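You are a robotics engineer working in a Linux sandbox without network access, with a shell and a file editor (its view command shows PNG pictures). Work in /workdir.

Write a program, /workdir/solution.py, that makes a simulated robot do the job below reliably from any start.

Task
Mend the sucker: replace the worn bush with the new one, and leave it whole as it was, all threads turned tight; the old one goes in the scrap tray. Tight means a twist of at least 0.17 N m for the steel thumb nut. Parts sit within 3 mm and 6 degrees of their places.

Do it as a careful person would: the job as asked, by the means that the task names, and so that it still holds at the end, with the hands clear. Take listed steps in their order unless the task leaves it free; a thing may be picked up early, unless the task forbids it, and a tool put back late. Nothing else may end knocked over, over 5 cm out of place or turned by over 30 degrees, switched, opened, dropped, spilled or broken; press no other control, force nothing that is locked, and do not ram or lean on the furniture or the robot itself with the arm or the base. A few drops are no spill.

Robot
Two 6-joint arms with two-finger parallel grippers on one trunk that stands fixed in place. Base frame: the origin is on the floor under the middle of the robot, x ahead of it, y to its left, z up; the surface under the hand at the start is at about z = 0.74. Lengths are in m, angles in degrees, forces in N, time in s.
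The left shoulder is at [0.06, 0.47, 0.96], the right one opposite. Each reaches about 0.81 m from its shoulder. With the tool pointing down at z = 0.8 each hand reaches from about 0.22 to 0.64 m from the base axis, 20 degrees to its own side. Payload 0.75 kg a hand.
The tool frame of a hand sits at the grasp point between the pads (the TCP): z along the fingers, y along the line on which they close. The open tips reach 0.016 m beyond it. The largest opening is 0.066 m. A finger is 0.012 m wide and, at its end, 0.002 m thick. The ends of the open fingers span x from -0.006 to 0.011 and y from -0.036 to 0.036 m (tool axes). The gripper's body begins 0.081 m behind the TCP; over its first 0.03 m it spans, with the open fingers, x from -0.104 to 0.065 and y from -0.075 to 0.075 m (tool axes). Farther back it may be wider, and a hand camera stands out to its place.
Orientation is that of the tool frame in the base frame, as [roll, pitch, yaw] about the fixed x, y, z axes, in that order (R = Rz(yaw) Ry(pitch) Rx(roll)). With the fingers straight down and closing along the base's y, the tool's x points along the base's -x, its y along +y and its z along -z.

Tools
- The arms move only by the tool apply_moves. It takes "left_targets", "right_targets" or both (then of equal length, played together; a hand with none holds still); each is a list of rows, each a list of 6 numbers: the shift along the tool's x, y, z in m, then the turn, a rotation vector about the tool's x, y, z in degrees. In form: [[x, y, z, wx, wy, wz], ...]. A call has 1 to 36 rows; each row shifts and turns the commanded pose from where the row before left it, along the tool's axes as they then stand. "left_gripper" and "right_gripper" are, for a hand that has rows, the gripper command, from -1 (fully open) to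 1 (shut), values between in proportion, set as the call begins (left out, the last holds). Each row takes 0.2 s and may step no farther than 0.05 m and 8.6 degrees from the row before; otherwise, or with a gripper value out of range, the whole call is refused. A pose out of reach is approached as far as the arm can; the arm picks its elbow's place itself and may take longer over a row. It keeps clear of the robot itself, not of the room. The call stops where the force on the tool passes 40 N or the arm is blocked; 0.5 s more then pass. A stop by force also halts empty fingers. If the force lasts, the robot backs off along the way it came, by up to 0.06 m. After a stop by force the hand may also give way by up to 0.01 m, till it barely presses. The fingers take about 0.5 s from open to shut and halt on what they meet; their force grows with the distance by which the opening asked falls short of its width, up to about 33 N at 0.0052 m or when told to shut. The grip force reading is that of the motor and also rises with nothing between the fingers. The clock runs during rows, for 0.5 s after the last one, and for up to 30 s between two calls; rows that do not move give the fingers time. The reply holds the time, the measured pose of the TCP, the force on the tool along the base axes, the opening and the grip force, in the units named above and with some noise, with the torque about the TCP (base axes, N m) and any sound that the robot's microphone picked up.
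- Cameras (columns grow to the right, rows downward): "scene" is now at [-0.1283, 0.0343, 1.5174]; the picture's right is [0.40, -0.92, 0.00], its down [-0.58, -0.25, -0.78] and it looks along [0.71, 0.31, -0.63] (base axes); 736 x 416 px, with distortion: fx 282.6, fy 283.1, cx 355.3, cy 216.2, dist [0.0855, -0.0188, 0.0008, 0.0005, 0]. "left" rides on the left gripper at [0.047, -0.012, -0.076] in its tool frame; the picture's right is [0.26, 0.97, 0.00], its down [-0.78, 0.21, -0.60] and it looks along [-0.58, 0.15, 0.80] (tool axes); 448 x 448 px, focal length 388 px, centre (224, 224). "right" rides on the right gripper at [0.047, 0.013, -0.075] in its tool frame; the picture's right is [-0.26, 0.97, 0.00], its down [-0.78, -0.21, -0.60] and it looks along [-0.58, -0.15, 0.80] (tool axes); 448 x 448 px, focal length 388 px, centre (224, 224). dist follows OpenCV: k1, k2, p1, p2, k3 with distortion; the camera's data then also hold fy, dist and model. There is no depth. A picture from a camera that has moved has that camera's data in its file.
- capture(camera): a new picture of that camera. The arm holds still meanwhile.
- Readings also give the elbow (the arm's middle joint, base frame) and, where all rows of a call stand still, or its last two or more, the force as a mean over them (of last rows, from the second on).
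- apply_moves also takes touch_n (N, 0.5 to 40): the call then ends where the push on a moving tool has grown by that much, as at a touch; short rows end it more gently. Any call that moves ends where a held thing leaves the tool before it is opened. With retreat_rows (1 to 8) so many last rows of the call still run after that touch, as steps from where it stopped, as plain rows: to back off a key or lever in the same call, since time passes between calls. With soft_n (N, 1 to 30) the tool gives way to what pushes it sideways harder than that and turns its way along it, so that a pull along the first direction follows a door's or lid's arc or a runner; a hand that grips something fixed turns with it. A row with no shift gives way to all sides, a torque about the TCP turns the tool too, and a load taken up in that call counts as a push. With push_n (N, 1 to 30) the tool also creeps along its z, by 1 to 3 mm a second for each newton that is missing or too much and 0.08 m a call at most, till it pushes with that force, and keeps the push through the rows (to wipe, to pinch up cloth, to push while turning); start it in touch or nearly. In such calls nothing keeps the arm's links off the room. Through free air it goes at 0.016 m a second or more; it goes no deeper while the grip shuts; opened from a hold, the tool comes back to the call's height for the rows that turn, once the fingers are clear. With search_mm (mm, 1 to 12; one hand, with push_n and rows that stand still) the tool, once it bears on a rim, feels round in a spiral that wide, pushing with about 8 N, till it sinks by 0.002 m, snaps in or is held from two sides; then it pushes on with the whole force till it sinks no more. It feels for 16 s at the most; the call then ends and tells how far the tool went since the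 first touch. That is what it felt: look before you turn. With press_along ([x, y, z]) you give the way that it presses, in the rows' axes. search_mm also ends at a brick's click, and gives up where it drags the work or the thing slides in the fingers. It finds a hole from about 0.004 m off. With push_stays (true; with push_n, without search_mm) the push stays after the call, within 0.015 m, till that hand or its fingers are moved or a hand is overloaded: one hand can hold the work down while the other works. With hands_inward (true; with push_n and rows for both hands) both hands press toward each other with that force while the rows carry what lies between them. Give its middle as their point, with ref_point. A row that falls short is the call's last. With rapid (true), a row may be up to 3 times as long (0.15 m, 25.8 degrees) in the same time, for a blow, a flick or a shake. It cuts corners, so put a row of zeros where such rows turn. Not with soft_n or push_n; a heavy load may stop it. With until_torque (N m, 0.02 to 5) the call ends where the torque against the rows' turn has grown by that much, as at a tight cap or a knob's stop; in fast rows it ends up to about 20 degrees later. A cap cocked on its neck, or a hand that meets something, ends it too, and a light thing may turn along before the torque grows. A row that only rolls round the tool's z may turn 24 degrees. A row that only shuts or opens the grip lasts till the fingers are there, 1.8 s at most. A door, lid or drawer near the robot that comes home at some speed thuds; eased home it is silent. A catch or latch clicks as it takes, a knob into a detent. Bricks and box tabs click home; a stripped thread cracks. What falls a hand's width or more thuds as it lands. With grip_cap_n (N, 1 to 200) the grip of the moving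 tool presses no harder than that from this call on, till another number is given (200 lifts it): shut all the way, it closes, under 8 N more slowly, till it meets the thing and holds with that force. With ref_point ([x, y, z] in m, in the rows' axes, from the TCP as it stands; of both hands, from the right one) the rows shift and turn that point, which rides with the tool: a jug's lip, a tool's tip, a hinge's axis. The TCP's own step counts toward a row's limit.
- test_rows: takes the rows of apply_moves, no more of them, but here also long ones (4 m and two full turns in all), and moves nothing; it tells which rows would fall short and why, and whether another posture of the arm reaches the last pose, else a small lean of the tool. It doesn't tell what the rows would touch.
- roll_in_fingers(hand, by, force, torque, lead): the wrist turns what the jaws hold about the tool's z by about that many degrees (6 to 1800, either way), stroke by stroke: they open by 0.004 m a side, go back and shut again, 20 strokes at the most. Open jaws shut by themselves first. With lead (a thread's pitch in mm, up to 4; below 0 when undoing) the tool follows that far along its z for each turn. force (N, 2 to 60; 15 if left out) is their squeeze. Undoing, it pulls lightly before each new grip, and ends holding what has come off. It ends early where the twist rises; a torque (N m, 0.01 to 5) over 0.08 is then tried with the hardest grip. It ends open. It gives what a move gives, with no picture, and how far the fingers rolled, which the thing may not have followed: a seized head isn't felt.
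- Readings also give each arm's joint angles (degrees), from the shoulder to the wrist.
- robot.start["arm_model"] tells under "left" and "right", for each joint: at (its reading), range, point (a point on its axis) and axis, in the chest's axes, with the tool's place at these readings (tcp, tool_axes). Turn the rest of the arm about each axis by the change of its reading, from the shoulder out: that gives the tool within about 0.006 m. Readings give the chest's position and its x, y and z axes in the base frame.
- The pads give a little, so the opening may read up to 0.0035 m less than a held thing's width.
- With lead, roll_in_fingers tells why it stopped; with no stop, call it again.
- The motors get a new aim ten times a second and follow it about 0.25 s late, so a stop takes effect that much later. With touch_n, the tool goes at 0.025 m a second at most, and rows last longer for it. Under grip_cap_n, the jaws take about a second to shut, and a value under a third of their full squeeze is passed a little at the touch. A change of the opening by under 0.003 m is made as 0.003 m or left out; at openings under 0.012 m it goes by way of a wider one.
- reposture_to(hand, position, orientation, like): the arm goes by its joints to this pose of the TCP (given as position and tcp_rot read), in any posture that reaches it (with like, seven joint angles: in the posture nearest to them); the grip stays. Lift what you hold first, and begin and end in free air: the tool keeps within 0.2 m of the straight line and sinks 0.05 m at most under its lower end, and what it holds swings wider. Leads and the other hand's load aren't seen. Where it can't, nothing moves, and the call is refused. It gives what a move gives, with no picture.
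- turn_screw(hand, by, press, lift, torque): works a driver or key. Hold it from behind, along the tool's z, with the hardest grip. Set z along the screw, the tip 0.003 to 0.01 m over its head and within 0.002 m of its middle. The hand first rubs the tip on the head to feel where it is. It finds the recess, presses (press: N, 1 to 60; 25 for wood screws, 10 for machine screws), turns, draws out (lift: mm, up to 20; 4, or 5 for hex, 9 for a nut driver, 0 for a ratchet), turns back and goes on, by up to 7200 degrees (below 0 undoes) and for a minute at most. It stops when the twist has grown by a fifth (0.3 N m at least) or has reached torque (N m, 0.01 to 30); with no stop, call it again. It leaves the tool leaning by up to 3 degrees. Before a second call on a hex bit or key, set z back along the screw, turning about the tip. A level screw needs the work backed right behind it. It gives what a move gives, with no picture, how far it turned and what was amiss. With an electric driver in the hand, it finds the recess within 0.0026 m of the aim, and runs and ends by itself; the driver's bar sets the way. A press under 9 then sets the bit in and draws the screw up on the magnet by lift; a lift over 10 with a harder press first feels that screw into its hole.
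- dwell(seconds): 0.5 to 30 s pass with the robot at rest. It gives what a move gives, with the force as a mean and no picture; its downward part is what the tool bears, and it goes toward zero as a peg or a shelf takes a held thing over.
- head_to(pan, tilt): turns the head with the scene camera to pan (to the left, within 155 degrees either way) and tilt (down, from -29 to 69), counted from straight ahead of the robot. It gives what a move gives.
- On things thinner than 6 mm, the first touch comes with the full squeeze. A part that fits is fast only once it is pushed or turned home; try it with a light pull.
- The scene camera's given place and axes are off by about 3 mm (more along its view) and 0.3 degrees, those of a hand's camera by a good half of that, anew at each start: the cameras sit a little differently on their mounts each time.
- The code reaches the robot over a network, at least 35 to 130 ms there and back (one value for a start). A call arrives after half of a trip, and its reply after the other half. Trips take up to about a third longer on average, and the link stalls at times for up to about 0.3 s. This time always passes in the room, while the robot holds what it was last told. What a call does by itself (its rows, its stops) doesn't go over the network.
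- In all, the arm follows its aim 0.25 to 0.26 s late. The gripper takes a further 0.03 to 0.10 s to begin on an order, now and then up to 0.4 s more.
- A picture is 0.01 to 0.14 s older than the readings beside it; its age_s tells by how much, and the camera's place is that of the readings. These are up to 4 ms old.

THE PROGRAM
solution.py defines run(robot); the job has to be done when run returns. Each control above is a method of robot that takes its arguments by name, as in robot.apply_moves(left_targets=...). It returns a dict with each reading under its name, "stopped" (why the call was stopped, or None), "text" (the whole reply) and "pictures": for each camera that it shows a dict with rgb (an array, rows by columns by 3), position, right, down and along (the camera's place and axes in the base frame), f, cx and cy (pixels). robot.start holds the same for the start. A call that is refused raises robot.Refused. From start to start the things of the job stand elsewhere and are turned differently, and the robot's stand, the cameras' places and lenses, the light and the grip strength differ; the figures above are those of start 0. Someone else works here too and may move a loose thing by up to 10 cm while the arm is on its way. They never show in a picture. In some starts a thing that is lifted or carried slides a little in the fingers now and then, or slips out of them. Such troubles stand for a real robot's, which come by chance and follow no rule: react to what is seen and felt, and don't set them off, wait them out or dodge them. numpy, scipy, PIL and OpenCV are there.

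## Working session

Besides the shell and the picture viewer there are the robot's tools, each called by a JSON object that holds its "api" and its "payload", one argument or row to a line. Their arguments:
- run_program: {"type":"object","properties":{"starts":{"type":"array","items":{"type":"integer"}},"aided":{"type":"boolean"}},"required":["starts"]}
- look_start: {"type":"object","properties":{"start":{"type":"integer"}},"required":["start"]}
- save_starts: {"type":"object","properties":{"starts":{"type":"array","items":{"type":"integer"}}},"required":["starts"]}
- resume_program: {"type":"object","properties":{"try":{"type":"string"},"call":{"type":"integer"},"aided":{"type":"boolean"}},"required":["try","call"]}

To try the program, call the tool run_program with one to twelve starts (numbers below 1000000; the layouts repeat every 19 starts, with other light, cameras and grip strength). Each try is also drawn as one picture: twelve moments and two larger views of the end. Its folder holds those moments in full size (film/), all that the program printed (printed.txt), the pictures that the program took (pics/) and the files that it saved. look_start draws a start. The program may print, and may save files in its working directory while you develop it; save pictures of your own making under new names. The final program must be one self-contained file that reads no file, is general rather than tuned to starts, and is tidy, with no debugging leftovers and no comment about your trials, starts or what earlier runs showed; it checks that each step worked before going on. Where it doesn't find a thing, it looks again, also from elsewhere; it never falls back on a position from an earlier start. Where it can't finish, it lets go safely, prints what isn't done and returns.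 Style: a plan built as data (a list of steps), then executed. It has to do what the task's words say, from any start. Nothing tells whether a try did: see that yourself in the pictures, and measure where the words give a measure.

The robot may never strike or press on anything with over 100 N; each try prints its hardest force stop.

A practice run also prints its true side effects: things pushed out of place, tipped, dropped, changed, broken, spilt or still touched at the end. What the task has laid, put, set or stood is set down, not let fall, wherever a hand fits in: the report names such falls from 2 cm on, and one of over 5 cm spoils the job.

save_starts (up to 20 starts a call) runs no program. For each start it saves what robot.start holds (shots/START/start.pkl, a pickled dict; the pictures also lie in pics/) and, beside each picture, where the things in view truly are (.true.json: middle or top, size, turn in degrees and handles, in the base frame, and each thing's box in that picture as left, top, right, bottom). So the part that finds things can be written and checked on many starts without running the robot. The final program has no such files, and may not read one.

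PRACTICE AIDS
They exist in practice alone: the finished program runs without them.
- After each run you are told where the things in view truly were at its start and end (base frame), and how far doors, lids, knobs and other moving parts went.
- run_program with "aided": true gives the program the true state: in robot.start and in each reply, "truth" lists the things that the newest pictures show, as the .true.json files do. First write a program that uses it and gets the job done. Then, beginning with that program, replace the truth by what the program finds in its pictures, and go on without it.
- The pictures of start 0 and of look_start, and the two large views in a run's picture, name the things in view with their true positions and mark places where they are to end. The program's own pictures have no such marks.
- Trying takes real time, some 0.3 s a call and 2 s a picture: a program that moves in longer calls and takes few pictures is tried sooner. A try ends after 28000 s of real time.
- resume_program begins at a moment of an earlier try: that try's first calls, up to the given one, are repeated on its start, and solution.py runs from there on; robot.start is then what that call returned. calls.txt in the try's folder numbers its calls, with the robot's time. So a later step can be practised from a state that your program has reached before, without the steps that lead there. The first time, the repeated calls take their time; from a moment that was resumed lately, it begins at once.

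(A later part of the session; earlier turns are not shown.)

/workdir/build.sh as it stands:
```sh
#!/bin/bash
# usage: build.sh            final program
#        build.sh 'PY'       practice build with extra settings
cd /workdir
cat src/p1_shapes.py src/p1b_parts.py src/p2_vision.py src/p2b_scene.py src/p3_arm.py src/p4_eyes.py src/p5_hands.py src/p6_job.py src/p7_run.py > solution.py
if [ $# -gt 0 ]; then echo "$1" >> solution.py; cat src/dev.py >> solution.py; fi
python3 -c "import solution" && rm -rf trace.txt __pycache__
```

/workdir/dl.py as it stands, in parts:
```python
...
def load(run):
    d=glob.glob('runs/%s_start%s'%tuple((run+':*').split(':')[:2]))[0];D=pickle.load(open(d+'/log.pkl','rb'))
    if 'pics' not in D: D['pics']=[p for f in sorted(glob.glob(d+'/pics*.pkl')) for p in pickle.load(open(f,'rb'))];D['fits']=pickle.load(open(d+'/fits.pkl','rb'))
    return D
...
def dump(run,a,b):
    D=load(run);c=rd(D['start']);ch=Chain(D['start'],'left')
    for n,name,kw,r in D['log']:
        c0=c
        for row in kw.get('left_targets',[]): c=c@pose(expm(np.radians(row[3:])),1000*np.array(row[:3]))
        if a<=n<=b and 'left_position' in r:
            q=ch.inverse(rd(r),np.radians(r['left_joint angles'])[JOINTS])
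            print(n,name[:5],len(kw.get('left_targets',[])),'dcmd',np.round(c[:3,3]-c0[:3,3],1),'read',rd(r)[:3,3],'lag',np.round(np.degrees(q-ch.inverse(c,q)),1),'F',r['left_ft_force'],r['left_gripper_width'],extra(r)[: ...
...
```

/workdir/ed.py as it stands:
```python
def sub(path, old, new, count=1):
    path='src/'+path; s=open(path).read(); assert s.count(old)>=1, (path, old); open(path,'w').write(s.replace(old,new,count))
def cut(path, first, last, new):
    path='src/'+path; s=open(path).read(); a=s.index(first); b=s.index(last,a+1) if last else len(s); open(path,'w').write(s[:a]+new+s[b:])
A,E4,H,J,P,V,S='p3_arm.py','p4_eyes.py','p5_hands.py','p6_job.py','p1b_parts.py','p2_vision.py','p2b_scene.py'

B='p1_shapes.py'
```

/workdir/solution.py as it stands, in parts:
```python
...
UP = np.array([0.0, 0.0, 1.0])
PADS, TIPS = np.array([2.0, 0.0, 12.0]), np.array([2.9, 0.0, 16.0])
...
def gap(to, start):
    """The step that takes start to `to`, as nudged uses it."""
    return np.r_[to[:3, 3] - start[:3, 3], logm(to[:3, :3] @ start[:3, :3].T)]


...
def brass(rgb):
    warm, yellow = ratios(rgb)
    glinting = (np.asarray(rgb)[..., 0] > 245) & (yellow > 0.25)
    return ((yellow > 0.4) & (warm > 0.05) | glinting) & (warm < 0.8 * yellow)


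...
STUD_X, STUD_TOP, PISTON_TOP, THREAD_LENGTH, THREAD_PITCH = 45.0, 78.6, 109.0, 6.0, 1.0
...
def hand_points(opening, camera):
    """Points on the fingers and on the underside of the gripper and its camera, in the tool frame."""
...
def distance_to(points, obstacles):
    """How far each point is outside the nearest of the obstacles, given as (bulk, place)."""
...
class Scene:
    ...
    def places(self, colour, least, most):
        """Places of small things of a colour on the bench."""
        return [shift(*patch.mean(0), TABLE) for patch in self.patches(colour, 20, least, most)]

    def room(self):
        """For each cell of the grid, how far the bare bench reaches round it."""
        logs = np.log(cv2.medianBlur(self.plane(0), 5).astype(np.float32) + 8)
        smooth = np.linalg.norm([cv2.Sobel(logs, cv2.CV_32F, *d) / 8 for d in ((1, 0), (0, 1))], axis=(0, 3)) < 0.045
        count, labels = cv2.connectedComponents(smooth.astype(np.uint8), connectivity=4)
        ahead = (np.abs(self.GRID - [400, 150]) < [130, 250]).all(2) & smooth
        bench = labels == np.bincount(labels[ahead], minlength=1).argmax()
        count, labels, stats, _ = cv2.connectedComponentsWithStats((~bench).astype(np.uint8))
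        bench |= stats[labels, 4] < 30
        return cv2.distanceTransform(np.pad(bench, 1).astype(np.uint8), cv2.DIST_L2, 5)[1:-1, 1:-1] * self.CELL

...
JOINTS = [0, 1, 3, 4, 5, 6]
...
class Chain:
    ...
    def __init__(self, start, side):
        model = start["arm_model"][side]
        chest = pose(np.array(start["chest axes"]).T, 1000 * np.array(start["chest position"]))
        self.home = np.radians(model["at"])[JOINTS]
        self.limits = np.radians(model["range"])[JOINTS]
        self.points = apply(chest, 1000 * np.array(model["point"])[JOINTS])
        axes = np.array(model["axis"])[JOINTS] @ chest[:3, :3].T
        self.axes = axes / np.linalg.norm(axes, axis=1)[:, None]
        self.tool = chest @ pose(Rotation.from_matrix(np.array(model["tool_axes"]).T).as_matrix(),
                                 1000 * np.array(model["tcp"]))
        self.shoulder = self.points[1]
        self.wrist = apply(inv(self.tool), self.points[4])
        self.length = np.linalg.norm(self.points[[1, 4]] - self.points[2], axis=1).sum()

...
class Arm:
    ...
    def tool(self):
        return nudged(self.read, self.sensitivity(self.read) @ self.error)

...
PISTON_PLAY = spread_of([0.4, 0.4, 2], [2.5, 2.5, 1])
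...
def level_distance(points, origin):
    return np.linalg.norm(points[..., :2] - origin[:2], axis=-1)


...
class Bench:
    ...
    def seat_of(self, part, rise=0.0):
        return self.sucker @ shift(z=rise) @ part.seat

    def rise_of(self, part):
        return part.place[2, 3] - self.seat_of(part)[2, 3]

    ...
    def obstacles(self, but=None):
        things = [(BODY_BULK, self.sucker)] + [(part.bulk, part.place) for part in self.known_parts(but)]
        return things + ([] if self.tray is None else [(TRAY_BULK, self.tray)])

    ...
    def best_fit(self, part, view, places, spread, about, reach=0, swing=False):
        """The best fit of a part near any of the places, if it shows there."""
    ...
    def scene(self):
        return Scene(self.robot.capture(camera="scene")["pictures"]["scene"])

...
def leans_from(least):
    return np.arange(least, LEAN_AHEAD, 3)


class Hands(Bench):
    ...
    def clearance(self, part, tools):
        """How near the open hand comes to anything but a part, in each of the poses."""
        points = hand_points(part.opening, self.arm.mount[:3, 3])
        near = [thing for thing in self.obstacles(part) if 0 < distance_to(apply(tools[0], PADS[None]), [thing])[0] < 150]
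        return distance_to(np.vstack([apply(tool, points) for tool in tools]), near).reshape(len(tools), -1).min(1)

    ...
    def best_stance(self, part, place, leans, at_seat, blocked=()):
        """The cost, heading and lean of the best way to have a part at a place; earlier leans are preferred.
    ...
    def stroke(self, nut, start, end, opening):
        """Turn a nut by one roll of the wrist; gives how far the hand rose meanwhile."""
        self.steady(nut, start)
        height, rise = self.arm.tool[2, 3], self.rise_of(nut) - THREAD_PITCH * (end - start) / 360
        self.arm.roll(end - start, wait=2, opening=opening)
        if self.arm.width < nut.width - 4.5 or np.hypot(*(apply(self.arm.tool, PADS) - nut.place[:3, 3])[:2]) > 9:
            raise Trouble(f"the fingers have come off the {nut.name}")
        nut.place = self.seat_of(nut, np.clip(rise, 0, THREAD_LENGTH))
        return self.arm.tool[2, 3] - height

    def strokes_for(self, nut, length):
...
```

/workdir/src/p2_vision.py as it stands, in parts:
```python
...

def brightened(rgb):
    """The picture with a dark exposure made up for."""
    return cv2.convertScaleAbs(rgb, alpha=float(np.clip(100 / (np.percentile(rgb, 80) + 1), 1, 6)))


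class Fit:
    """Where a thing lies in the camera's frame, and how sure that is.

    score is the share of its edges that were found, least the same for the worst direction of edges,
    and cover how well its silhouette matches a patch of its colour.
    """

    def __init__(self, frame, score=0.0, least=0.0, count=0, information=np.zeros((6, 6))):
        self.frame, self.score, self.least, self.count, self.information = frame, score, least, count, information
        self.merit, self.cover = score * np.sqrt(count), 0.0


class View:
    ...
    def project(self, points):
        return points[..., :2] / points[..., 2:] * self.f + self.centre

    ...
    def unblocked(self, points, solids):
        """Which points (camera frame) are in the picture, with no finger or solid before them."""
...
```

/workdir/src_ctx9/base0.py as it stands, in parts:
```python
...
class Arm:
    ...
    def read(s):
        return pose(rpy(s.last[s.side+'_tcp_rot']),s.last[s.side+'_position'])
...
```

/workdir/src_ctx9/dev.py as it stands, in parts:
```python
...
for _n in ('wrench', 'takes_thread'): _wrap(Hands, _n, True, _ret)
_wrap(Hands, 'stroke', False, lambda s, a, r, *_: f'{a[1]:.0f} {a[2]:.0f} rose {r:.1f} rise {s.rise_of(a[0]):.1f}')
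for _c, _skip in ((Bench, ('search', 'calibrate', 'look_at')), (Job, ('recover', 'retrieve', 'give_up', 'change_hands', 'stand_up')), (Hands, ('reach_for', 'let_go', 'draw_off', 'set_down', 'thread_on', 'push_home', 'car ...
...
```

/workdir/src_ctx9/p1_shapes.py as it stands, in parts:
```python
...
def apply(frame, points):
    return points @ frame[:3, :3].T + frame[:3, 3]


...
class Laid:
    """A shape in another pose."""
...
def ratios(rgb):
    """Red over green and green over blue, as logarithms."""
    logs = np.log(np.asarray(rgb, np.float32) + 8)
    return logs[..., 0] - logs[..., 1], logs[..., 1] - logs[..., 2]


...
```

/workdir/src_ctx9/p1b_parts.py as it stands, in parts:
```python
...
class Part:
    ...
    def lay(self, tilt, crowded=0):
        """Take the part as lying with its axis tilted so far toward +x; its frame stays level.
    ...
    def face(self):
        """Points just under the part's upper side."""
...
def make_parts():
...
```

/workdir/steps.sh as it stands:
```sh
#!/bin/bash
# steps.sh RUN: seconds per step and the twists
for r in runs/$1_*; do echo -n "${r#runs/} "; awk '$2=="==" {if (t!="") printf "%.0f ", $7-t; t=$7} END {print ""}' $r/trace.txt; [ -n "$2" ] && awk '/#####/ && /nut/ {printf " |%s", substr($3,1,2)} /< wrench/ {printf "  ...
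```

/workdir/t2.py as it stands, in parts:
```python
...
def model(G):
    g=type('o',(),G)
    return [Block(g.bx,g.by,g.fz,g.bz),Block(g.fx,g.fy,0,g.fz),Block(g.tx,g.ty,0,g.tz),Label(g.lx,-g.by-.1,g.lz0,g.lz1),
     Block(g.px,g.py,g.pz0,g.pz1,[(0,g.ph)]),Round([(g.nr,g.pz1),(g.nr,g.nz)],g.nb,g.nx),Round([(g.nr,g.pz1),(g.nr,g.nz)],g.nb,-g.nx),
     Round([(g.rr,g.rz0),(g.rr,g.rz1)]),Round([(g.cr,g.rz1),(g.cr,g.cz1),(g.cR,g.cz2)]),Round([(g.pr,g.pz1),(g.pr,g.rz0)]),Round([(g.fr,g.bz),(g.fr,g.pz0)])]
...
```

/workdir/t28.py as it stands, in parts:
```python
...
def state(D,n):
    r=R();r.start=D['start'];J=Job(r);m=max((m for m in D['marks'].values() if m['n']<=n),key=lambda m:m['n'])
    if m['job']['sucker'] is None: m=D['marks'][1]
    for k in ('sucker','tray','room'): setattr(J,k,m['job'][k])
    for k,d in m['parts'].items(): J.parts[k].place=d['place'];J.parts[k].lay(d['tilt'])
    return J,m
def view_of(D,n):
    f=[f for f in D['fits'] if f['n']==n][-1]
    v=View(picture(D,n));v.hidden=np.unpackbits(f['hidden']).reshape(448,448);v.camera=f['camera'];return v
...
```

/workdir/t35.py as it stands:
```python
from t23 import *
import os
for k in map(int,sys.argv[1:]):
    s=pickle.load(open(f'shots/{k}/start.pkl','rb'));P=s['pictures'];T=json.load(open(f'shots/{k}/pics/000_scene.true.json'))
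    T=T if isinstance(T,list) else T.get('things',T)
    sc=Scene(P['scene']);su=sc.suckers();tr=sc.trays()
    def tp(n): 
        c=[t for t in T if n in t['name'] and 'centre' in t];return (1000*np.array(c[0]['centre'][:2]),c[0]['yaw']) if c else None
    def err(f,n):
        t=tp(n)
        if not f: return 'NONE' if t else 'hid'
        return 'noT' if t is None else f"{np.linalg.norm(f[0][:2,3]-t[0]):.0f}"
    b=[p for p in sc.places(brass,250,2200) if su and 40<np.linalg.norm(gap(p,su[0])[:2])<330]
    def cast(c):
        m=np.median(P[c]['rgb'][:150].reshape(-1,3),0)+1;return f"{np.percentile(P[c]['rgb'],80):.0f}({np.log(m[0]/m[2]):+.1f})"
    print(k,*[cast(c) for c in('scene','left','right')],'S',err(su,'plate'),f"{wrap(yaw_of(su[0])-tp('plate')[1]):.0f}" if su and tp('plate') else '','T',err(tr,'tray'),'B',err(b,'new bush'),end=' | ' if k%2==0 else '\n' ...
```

```bash
cd /workdir && cp -r src src_ctx10 && python3 - <<'E'
from ed import *
cut(V,'def brightened(rgb):','class Fit:','''def balanced(rgb):
    """The picture with its colour cast and a dark exposure made up for."""
    sample = cv2.blur(rgb, (4, 4))[::4, ::4].reshape(-1, 3) + 1.0
    tints = np.log(sample) - np.log(sample).mean(1, keepdims=True)
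    greys = tints[(np.abs(tints).max(1) < 0.3) & (sample.max(1) < 250)]
    cast = np.exp(np.median(greys, axis=0)) if len(greys) else 1
    return np.clip(rgb / cast * np.clip(100 / np.percentile(sample, 80), 1, 6) + 0.5, 0, 255).astype(np.uint8)


''')
sub(V,'brightened(','balanced(',1)
sub(S,'brightened(','balanced(',1)
E
cat > t39.py <<'E'
from t28 import *
np.set_printoptions(suppress=True,precision=2,linewidth=200)
res={}
for d in sorted(glob.glob('runs/05*')+glob.glob('runs/047*')):
    run=d[5:8]+':'+d.split('start')[1];D=load(run)
    byn={}
    for f in D['fits']: byn.setdefault(f['n'],[]).append(f)
    for l in open(d+'/trace.txt'):
        m=re.match(r' *(\d+) +< (locate|see_held) (cup|plate|worn bush|new bush|ring|first nut|second nut|piston) (True|False)? *(REST \S+)? *(0\.\d\d)/(\d+)',l)
        if not m or float(m[6])<0.55 or m[5]: continue
        n=int(m[1]);J,mk=state(D,n);p=J.parts[m[3]];p.lay(0)
        fs=[f for f in byn.get(n,[]) if f['count']==int(m[7]) and abs(f['score']-float(m[6]))<0.006]
        if not fs: continue
        f=fs[0];v=view_of(D,n)
        def sh(s): return [Laid(globals()[s[0]],s[1])] if isinstance(s,tuple) else globals()[s]
        pts=apply(f['frame'],p.face());pts=pts[v.unblocked(pts,[(sh(s),q) for s,q in f['others']])]
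        if not len(pts): continue
        x,y=np.round(v.project(pts)).astype(int).T
        res.setdefault(m[3],[]).append((run,n,v.smooth[y,x]))
pickle.dump(res,open('/tmp/col.pkl','wb'))
E
time python3 t39.py
cat > t40.py <<'E'
from t28 import *
res=pickle.load(open('/tmp/col.pkl','rb'));P=make_parts()
for k,L in res.items():
    fr=np.array([P[k].colour(c).mean() for _,_,c in L]);o=np.argsort(fr)
    print(k,len(L),np.percentile(fr,[0,0.5,2,10,50]))
    for i in o[:7]:
        c=L[i][2];w,y=ratios(c);print('   ',L[i][0],L[i][1],len(c),f'{fr[i]:.2f}',np.median(c,0).round(),np.percentile(w,[25,50,75]),np.percentile(y,[25,50,75]))
E
python3 t40.py
```

```text
cup 1067 [1. 1. 1. 1. 1.]
    047:1 13 40 1.00 [156.  54.  44.] [0.92 0.98 1.03] [0.15 0.18 0.2 ]
    047:1 15 40 1.00 [130.  43.  34.] [0.94 0.98 1.  ] [0.16 0.2  0.22]
    047:1 26 40 1.00 [113.  38.  30.] [0.91 1.   1.03] [0.14 0.19 0.23]
    047:1 38 40 1.00 [137.  45.  37.] [0.94 1.   1.04] [0.14 0.18 0.21]
    047:1 980 40 1.00 [138.  45.  36.] [0.96 1.01 1.05] [0.14 0.19 0.21]
    047:1 982 40 1.00 [109.  34.  26.] [0.95 1.03 1.06] [0.15 0.21 0.23]
    047:1 996 40 1.00 [107.  35.  27.] [0.91 0.97 1.  ] [0.17 0.21 0.23]
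ring 614 [1. 1. 1. 1. 1.]
    047:1 40 27 1.00 [172. 163. 158.] [0.05 0.05 0.05] [0.02 0.03 0.03]
    047:1 42 27 1.00 [150. 143. 138.] [0.04 0.04 0.05] [0.03 0.03 0.04]
    047:1 54 23 1.00 [104.  97.  97.] [0.06 0.07 0.08] [0.02 0.02 0.03]
    047:1 63 27 1.00 [165. 154. 153.] [0.06 0.07 0.07] [0.01 0.02 0.03]
    047:1 937 27 1.00 [185. 171. 169.] [0.07 0.07 0.07] [0.01 0.01 0.02]
    047:1 939 27 1.00 [163. 150. 147.] [0.07 0.07 0.07] [0.01 0.02 0.02]
    047:1 948 23 1.00 [100.  92.  90.] [0.06 0.06 0.07] [0.02 0.02 0.03]
piston 437 [0.   0.   0.   0.43 1.  ]
    047:2 435 2 0.00 [110.  77.  36.] [0.33 0.33 0.33] [0.64 0.64 0.65]
    047:16 1245 14 0.00 [31.  6.  4.] [0.96 1.02 1.04] [0.1  0.13 0.18]
    055:109 915 2 0.00 [85. 31. 27.] [0.87 0.87 0.87] [0.11 0.12 0.12]
    047:5 873 2 0.00 [141.  47.  34.] [0.99 1.   1.02] [0.25 0.26 0.26]
    051:52 904 14 0.00 [29.  4.  3.] [0.93 1.02 1.1 ] [0.07 0.1  0.14]
    051:56 910 6 0.00 [79. 23. 17.] [1.01 1.05 1.08] [0.21 0.22 0.23]
    051:54 1183 14 0.00 [40.  8.  6.] [0.72 1.06 1.14] [0.02 0.08 0.15]
first nut 759 [1. 1. 1. 1. 1.]
    047:1 116 31 1.00 [146. 139. 146.] [0.04 0.04 0.05] [-0.05 -0.04 -0.04]
    047:1 118 31 1.00 [161. 155. 162.] [0.04 0.04 0.04] [-0.04 -0.04 -0.04]
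    047:1 161 31 1.00 [173. 166. 173.] [0.04 0.04 0.04] [-0.05 -0.05 -0.04]
    047:1 163 31 1.00 [139. 133. 139.] [0.04 0.04 0.04] [-0.05 -0.04 -0.04]
    047:1 235 31 1.00 [101.  97. 102.] [0.03 0.04 0.04] [-0.05 -0.05 -0.05]
    047:1 792 31 1.00 [103.  99. 104.] [0.03 0.04 0.04] [-0.05 -0.05 -0.04]
    047:1 802 31 1.00 [128. 120. 126.] [0.03 0.04 0.04] [-0.04 -0.04 -0.04]
second nut 533 [0.9  0.97 1.   1.   1.  ]
    050:40 1176 29 0.90 [123. 113. 119.] [0.04 0.05 0.05] [-0.05 -0.04 -0.04]
    050:38 1181 31 0.90 [132. 121. 127.] [0.05 0.05 0.05] [-0.05 -0.04 -0.04]
    047:14 951 28 0.96 [150. 138. 144.] [0.05 0.05 0.05] [-0.04 -0.04 -0.04]
    047:2 879 29 0.97 [139. 128. 133.] [0.04 0.04 0.05] [-0.04 -0.04 -0.03]
    055:147 832 31 1.00 [151. 145. 151.] [0.04 0.04 0.04] [-0.05 -0.04 -0.04]
    055:147 847 31 1.00 [161. 153. 161.] [0.04 0.04 0.04] [-0.05 -0.04 -0.04]
    055:147 983 31 1.00 [169. 162. 168.] [0.04 0.04 0.05] [-0.04 -0.03 -0.03]
plate 717 [0.76 0.82 0.84 0.94 1.  ]
    055:135 586 17 0.76 [ 59.  69. 103.] [-0.38 -0.26 -0.18] [-0.37 -0.36 -0.32]
    047:14 567 18 0.78 [51. 67. 91.] [-0.34 -0.26 -0.21] [-0.4  -0.38 -0.33]
    050:40 576 18 0.78 [49. 59. 83.] [-0.35 -0.26 -0.19] [-0.39 -0.37 -0.33]
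    050:38 556 16 0.81 [45. 63. 88.] [-0.36 -0.27 -0.22] [-0.4  -0.37 -0.35]
    047:18 587 17 0.82 [ 63.  78. 109.] [-0.36 -0.31 -0.18] [-0.42 -0.37 -0.32]
    050:47 669 17 0.82 [46. 59. 85.] [-0.36 -0.29 -0.23] [-0.4  -0.38 -0.33]
    050:43 537 18 0.83 [47. 65. 95.] [-0.38 -0.3  -0.2 ] [-0.4  -0.37 -0.32]
worn bush 257 [0.92 0.92 0.92 0.96 1.  ]
    047:2 315 25 0.92 [40. 29. 20.] [0.23 0.25 0.26] [0.24 0.27 0.3 ]
    055:104 396 25 0.92 [59. 45. 32.] [0.24 0.25 0.26] [0.26 0.27 0.28]
    051:54 499 25 0.92 [48. 36. 25.] [0.24 0.25 0.26] [0.26 0.27 0.27]
    055:135 407 25 0.92 [48. 35. 25.] [0.25 0.26 0.28] [0.23 0.24 0.26]
    051:54 497 25 0.92 [52. 39. 28.] [0.25 0.26 0.26] [0.24 0.25 0.26]
    055:109 376 25 0.92 [55. 41. 32.] [0.23 0.24 0.25] [0.22 0.23 0.25]
    055:108 452 25 0.92 [36. 26. 17.] [0.26 0.27 0.28] [0.28 0.31 0.32]
new bush 449 [0.74 0.82 0.85 0.94 1.  ]
    050:49 450 34 0.74 [94. 73. 38.] [0.29 0.32 0.47] [0.63 0.68 0.77]
    055:136 646 34 0.82 [158. 116.  59.] [0.24 0.3  0.31] [0.55 0.64 0.68]
    051:53 490 34 0.82 [105.  72.  30.] [0.32 0.35 0.52] [0.64 0.71 0.79]
    051:53 488 34 0.82 [112.  79.  35.] [0.3  0.33 0.54] [0.63 0.68 0.78]
    055:50 509 34 0.82 [122.  85.  38.] [0.32 0.34 0.37] [0.55 0.65 0.69]
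    050:44 482 18 0.83 [133.  95.  49.] [0.28 0.31 0.31] [0.6  0.66 0.69]
    050:43 494 20 0.85 [129.  93.  50.] [0.3  0.31 0.33] [0.54 0.63 0.66]
real	2m19.050s
user	2m17.703s
sys	0m1.092s
```

```bash
cd /workdir && sed -i 's/\*\[cast(c) for c in(.scene.,.left.,.right.)\],//' t35.py && (python3 t35.py $(seq 0 18) $(seq 100 119) > /tmp/a.txt & python3 t35.py $(seq 120 159) > /tmp/b.txt; wait); cat /tmp/a.txt /tmp/b.txt
```

```text
0 S 7 -1 T 5 B 4 | 1 S 3 0 T 3 B 6
2 S 8 1 T 8 B 5 | 3 S 3 -2 T 3 B 2
4 S 7 0 T 6 B 7 | 5 S 3 -2 T 6 B 2
6 S 9 0 T 4 B 16 | 7 S 5 0 T 3 B hid
8 S 4 0 T 1 B 9 | 9 S 3 -1 T 5 B 6
10 S 2 0 T 2 B NONE | 11 S 4 0 T 4 B NONE
12 S 3 0 T 2 B 4 | 13 S 2 -2 T 3 B 6
14 S 2 1 T 8 B 6 | 15 S 4 0 T 5 B 6
16 S 5 -2 T 3 B 2 | 17 S 8 0 T 10 B 1
18 S 11 0 T 6 B 18 | 100 S 4 0 T 2 B 11 | 101 S 3 0 T 1 B 8
102 S 4 -2 T 2 B NONE | 103 S 2 0 T 4 B 4
104 S 4 1 T 2 B 6 | 105 S 2 -2 T 6 B NONE
106 S 4 0 T 5 B 12 | 107 S 3 -2 T 6 B 5
108 S 13 0 T 10 B 14 | 109 S 7 1 T 9 B 2
110 S 5 0 T 3 B 3 | 111 S 3 0 T 4 B 5
112 S 2 0 T 6 B 5 | 113 S 6 0 T 8 B 9
114 S 4 -1 T 8 B 4 | 115 S 2 0 T 4 B 5
116 S 7 1 T 6 B 13 | 117 S 6 0 T 1 B 13
118 S 1 0 T 2 B 8 | 119 S 2 -2 T 3 B 6
120 S 4 -2 T 2 B 9 | 121 S 2 0 T 3 B NONE
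122 S 2 0 T 2 B 5 | 123 S 9 -1 T 10 B 6
124 S 7 -2 T 5 B NONE | 125 S 9 -2 T 4 B 13
126 S 3 -2 T 3 B 7 | 127 S 1 0 T 5 B 3
128 S 7 1 T 2 B 9 | 129 S 2 0 T 3 B 8
130 S 6 0 T 3 B 6 | 131 S 2 -2 T 3 B 8
132 S 5 0 T 8 B 2 | 133 S 5 1 T 9 B 0
134 S 9 0 T 5 B 13 | 135 S 7 1 T 10 B 10
136 S 8 0 T 4 B 14 | 137 S 5 0 T 6 B 11
138 S 8 0 T 1 B 15 | 139 S 8 0 T 5 B 10
140 S 6 0 T 5 B hid | 141 S 4 0 T 1 B 7
142 S 4 1 T 7 B 1 | 143 S 4 0 T 4 B NONE
144 S 2 0 T 5 B 8 | 145 S 7 0 T 6 B 2
146 S 7 -2 T 9 B 4 | 147 S 7 -1 T 4 B 9
148 S 6 0 T 5 B 2 | 149 S 8 -2 T 4 B 10
150 S 4 0 T 3 B 11 | 151 S 9 0 T 7 B 14
152 S 2 1 T 6 B 2 | 153 S 10 -2 T 6 B 11
154 S 6 -1 T 2 B 6 | 155 S 3 0 T 3 B 9
156 S 11 0 T 5 B 17 | 157 S 8 0 T 6 B 5
158 S 10 -2 T 4 B 14 | 159 S 2 0 T 4 B NONE
```

```bash
cd /workdir && ./steps.sh 055 1 | grep -A3 -E "156|136" | cut -c1-900
```

```text
055_start124 30 44 35 30 59 54 132 156 44 53 6 107 50 217 200 25 24 46 82 9 
 |lo 15 6 |lo 17 9 |un |un |sc 30 |sc |sc 8 26 |ti 32 |ti 31
055_start135 24 36 34 29 53 51 124 126 72 55 60 63 49 162 160 30 35 48 57 8 
 |lo 19 0 |lo 16 4 |un |un |sc 38 |sc 33 |ti 24 34 |ti 23 30
055_start136 23 43 36 33 60 61 129 219 45 54 64 125 74 225 178 32 22 65 80 10 
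 |lo 14 6 |lo 18 2 |un |un |sc 29 |sc 28 |ti 25 27 |ti 30
055_start138 22 36 37 28 46 54 133 150 542 
 |lo 7 |lo 17 3 |un |un
055_start147 25 36 34 28 53 53 127 136 45 58 64 70 51 283 160 22 20 49 84 8 
 |lo 20 3 |lo 26 8 |un |un |sc 34 |sc 36 |ti 31 |ti 30
055_start153 23 36 34 28 67 54 128 180 44 51 6 61 56 209 174 22 28 50 76 8 
 |lo 19 9 |lo 20 2 |un |un |sc 28 |sc 28 |ti 26 |ti 31
055_start156 23 37 36 28 53 54 142 203 60 51 6 128 49 238 312 34 20 50 80 9 
 |lo 17 2 |lo 21 3 |un |un |un |sc 33 |sc |sc 30 |ti 24 33 |ti 34
055_start50 24 36 37 29 57 59 132 190 43 54 66 66 57 235 194 25 26 45 78 9 
 |lo 16 8 |lo 12 3 |un |un |sc 26 |sc 27 |ti 29 |ti 30
```

```bash
cd /workdir && ./build.sh && awk 'length>120 {print FILENAME":"FNR": "$0}' src/p*.py; python3 -m pyflakes solution.py 2>&1 | head; python3 - <<'E'
import ast,re,collections
s=open('solution.py').read();t=ast.parse(s)
words=collections.Counter(re.findall(r'\w+',s))
for n in ast.walk(t):
    if isinstance(n,(ast.FunctionDef,ast.ClassDef)) and words[n.name]<2: print('unused def',n.name)
    if isinstance(n,ast.Name) and isinstance(n.ctx,ast.Store) and words[n.id]<2: print('unused name',n.id)
    if isinstance(n,ast.FunctionDef):
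        st={x.id for x in ast.walk(n) if isinstance(x,ast.Name) and isinstance(x.ctx,ast.Store)}|{a.arg for a in n.args.args}
        ld={x.id for x in ast.walk(n) if isinstance(x,ast.Name) and isinstance(x.ctx,ast.Load)}
        if st-ld-{'_','self'}: print(n.name,st-ld-{'_','self'})
st={x.attr for x in ast.walk(t) if isinstance(x,ast.Attribute) and isinstance(x.ctx,ast.Store)};ld={x.attr for x in ast.walk(t) if isinstance(x,ast.Attribute) and isinstance(x.ctx,ast.Load)}
print(st-ld)
print([s[:m.start()].count('\n') for m in re.finditer(r'\n\n\n\n',s)],[s[:m.start()].count('\n') for m in re.finditer(r'[^\n]\n\n# ---',s)])
E
grep -n "self.stroke(" solution.py; cat ed.py
```

```text
src/p1b_parts.py:122:         points.append([(x + dx, y + dy, z) for dx in range(-half_x, half_x + 1, 6) for dy in range(-half_y, half_y + 1, 6)])
src/p4_eyes.py:114:             found = self.best_fit(part, view, [part.place, self.seat_of(part, self.rise_of(part))], PISTON_PLAY, UP * 10)
src/p5_hands.py:25:         near = [thing for thing in self.obstacles(part) if 0 < distance_to(apply(tools[0], PADS[None]), [thing])[0] < 150]
src/p5_hands.py:58:                 cost += 4 * max(0, 12 - clear) + 6 * max(0, 4 - clear) + 0.6 * max(0, ease - spare) + 3 * max(0, 12 - spare)
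src/p5_hands.py:78:             cost, heading, lean = self.best_stance(part, part.place, leans_from(0) if crowded else leans, part.mounted, shunned)
src/p6_job.py:27:         self.arm, self.helper = sorted(self.arms.values(), key=lambda arm: np.linalg.norm(arm.chain.shoulder - self.sucker[:3, 3]))
src/p6_job.py:40:             bushes = [place for place in scene.places(brass, 250, 2200) if 40 < np.linalg.norm(gap(place, self.sucker)[:2]) < 330]
python3.13: No module named pyflakes
edges {'eye'}
edges {'eye'}
room {'count'}
{'limits'}
[217, 633] [387, 700]
1711:                self.stroke(nut, -sweep, sweep, LIGHT_GRIP)
1810:                    self.stroke(nut, self.sweep(nut), -self.sweep(nut), 0)
1824:                self.stroke(nut, sweep, 0 if near_top and number % 3 == 0 else -sweep, 0)
def sub(path, old, new, count=1):
    path='src/'+path; s=open(path).read(); assert s.count(old)>=1, (path, old); open(path,'w').write(s.replace(old,new,count))
def cut(path, first, last, new):
    path='src/'+path; s=open(path).read(); a=s.index(first); b=s.index(last,a+1) if last else len(s); open(path,'w').write(s[:a]+new+s[b:])
A,E4,H,J,P,V,S='p3_arm.py','p4_eyes.py','p5_hands.py','p6_job.py','p1b_parts.py','p2_vision.py','p2b_scene.py'

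B='p1_shapes.py'
```

```bash
cd /workdir && python3 - <<'E'
from ed import *
sub(P,"""        points.append([(x + dx, y + dy, z) for dx in range(-half_x, half_x + 1, 6) for dy in range(-half_y, half_y + 1, 6)])
""","""        points.append([(x + dx, y + dy, z)
                       for dx in range(-half_x, half_x + 1, 6) for dy in range(-half_y, half_y + 1, 6)])
""")
sub(E4,"""            found = self.best_fit(part, view, [part.place, self.seat_of(part, self.rise_of(part))], PISTON_PLAY, UP * 10)
""","""            places = [part.place, self.seat_of(part, self.rise_of(part))]
            found = self.best_fit(part, view, places, PISTON_PLAY, UP * 10)
""")
sub(H,"""        points = hand_points(part.opening, self.arm.mount[:3, 3])
        near = [thing for thing in self.obstacles(part) if 0 < distance_to(apply(tools[0], PADS[None]), [thing])[0] < 150]
""","""        points, pads = hand_points(part.opening, self.arm.mount[:3, 3]), apply(tools[0], PADS[None])
        near = [thing for thing in self.obstacles(part) if 0 < distance_to(pads, [thing])[0] < 150]
""")
sub(H,"""                cost += 4 * max(0, 12 - clear) + 6 * max(0, 4 - clear) + 0.6 * max(0, ease - spare) + 3 * max(0, 12 - spare)
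""","""                cost += 4 * max(0, 12 - clear) + 6 * max(0, 4 - clear)
                cost += 0.6 * max(0, ease - spare) + 3 * max(0, 12 - spare)
""")
sub(H,"""            cost, heading, lean = self.best_stance(part, part.place, leans_from(0) if crowded else leans, part.mounted, shunned)
""","""            cost, heading, lean = self.best_stance(part, part.place, leans_from(0) if crowded else leans,
                                                   part.mounted, shunned)
""")
sub(J,"""        self.arm, self.helper = sorted(self.arms.values(), key=lambda arm: np.linalg.norm(arm.chain.shoulder - self.sucker[:3, 3]))
""","""        self.arm, self.helper = sorted(self.arms.values(),
                                       key=lambda arm: level_distance(arm.chain.shoulder, self.sucker[:3, 3]))
""")
sub(J,"""            bushes = [place for place in scene.places(brass, 250, 2200) if 40 < np.linalg.norm(gap(place, self.sucker)[:2]) < 330]
""","""            bushes = [place for place in scene.places(brass, 250, 2200)
                      if 40 < level_distance(place[:3, 3], self.sucker[:3, 3]) < 330]
""")
sub(A,"""        self.limits = np.radians(model["range"])[JOINTS]
""","")
sub(S,"""        count, labels = cv2.connectedComponents(smooth""","""        _, labels = cv2.connectedComponents(smooth""")
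sub(S,"""        count, labels, stats, _ = cv2.connectedComponentsWithStats((~bench)""","""        _, labels, stats, _ = cv2.connectedComponentsWithStats((~bench)""")
sub(H,'''"""Turn a nut by one roll of the wrist; gives how far the hand rose meanwhile."""''','''"""Turn a nut by one roll of the wrist."""''')
sub(H,"""        height, rise = self.arm.tool[2, 3], self.rise_of(nut) - THREAD_PITCH * (end - start) / 360
""","""        rise = self.rise_of(nut) - THREAD_PITCH * (end - start) / 360
""")
sub(H,"""        return self.arm.tool[2, 3] - height
""","")
sub('dev.py',"rose {r:.1f} ","")
sub(B,"(yellow > 0.4)","(yellow > 0.37)")
sub(B,"\n\n\n\n","\n\n\n")
open('build.sh','w').write('''#!/bin/bash
# usage: build.sh            final program
#        build.sh 'PY'       practice build with extra settings
cd /workdir
python3 - <<'X'
names='p1_shapes p1b_parts p2_vision p2b_scene p3_arm p4_eyes p5_hands p6_job p7_run'.split()
open('solution.py','w').write('\\n\\n\\n'.join(open(f'src/{n}.py').read().strip('\\n') for n in names)+'\\n')
X
if [ $# -gt 0 ]; then echo "$1" >> solution.py; cat src/dev.py >> solution.py; fi
python3 -c "import solution" && rm -rf trace.txt __pycache__
''')
E
./build.sh 'TRIES=5'; python3 t35.py 10 11 102 105 121 124 143 159; df -h /workdir | tail -1; du -sh runs
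```

```text
10 S 2 0 T 2 B NONE | 11 S 4 0 T 4 B 10
102 S 4 -2 T 2 B NONE | 105 S 2 -2 T 6 B NONE
121 S 2 0 T 3 B NONE
124 S 7 -2 T 5 B NONE | 143 S 4 0 T 4 B NONE
159 S 2 0 T 4 B NONE
/dev/vda        252G  7.0G   75G   9% /
5.4G	runs
```

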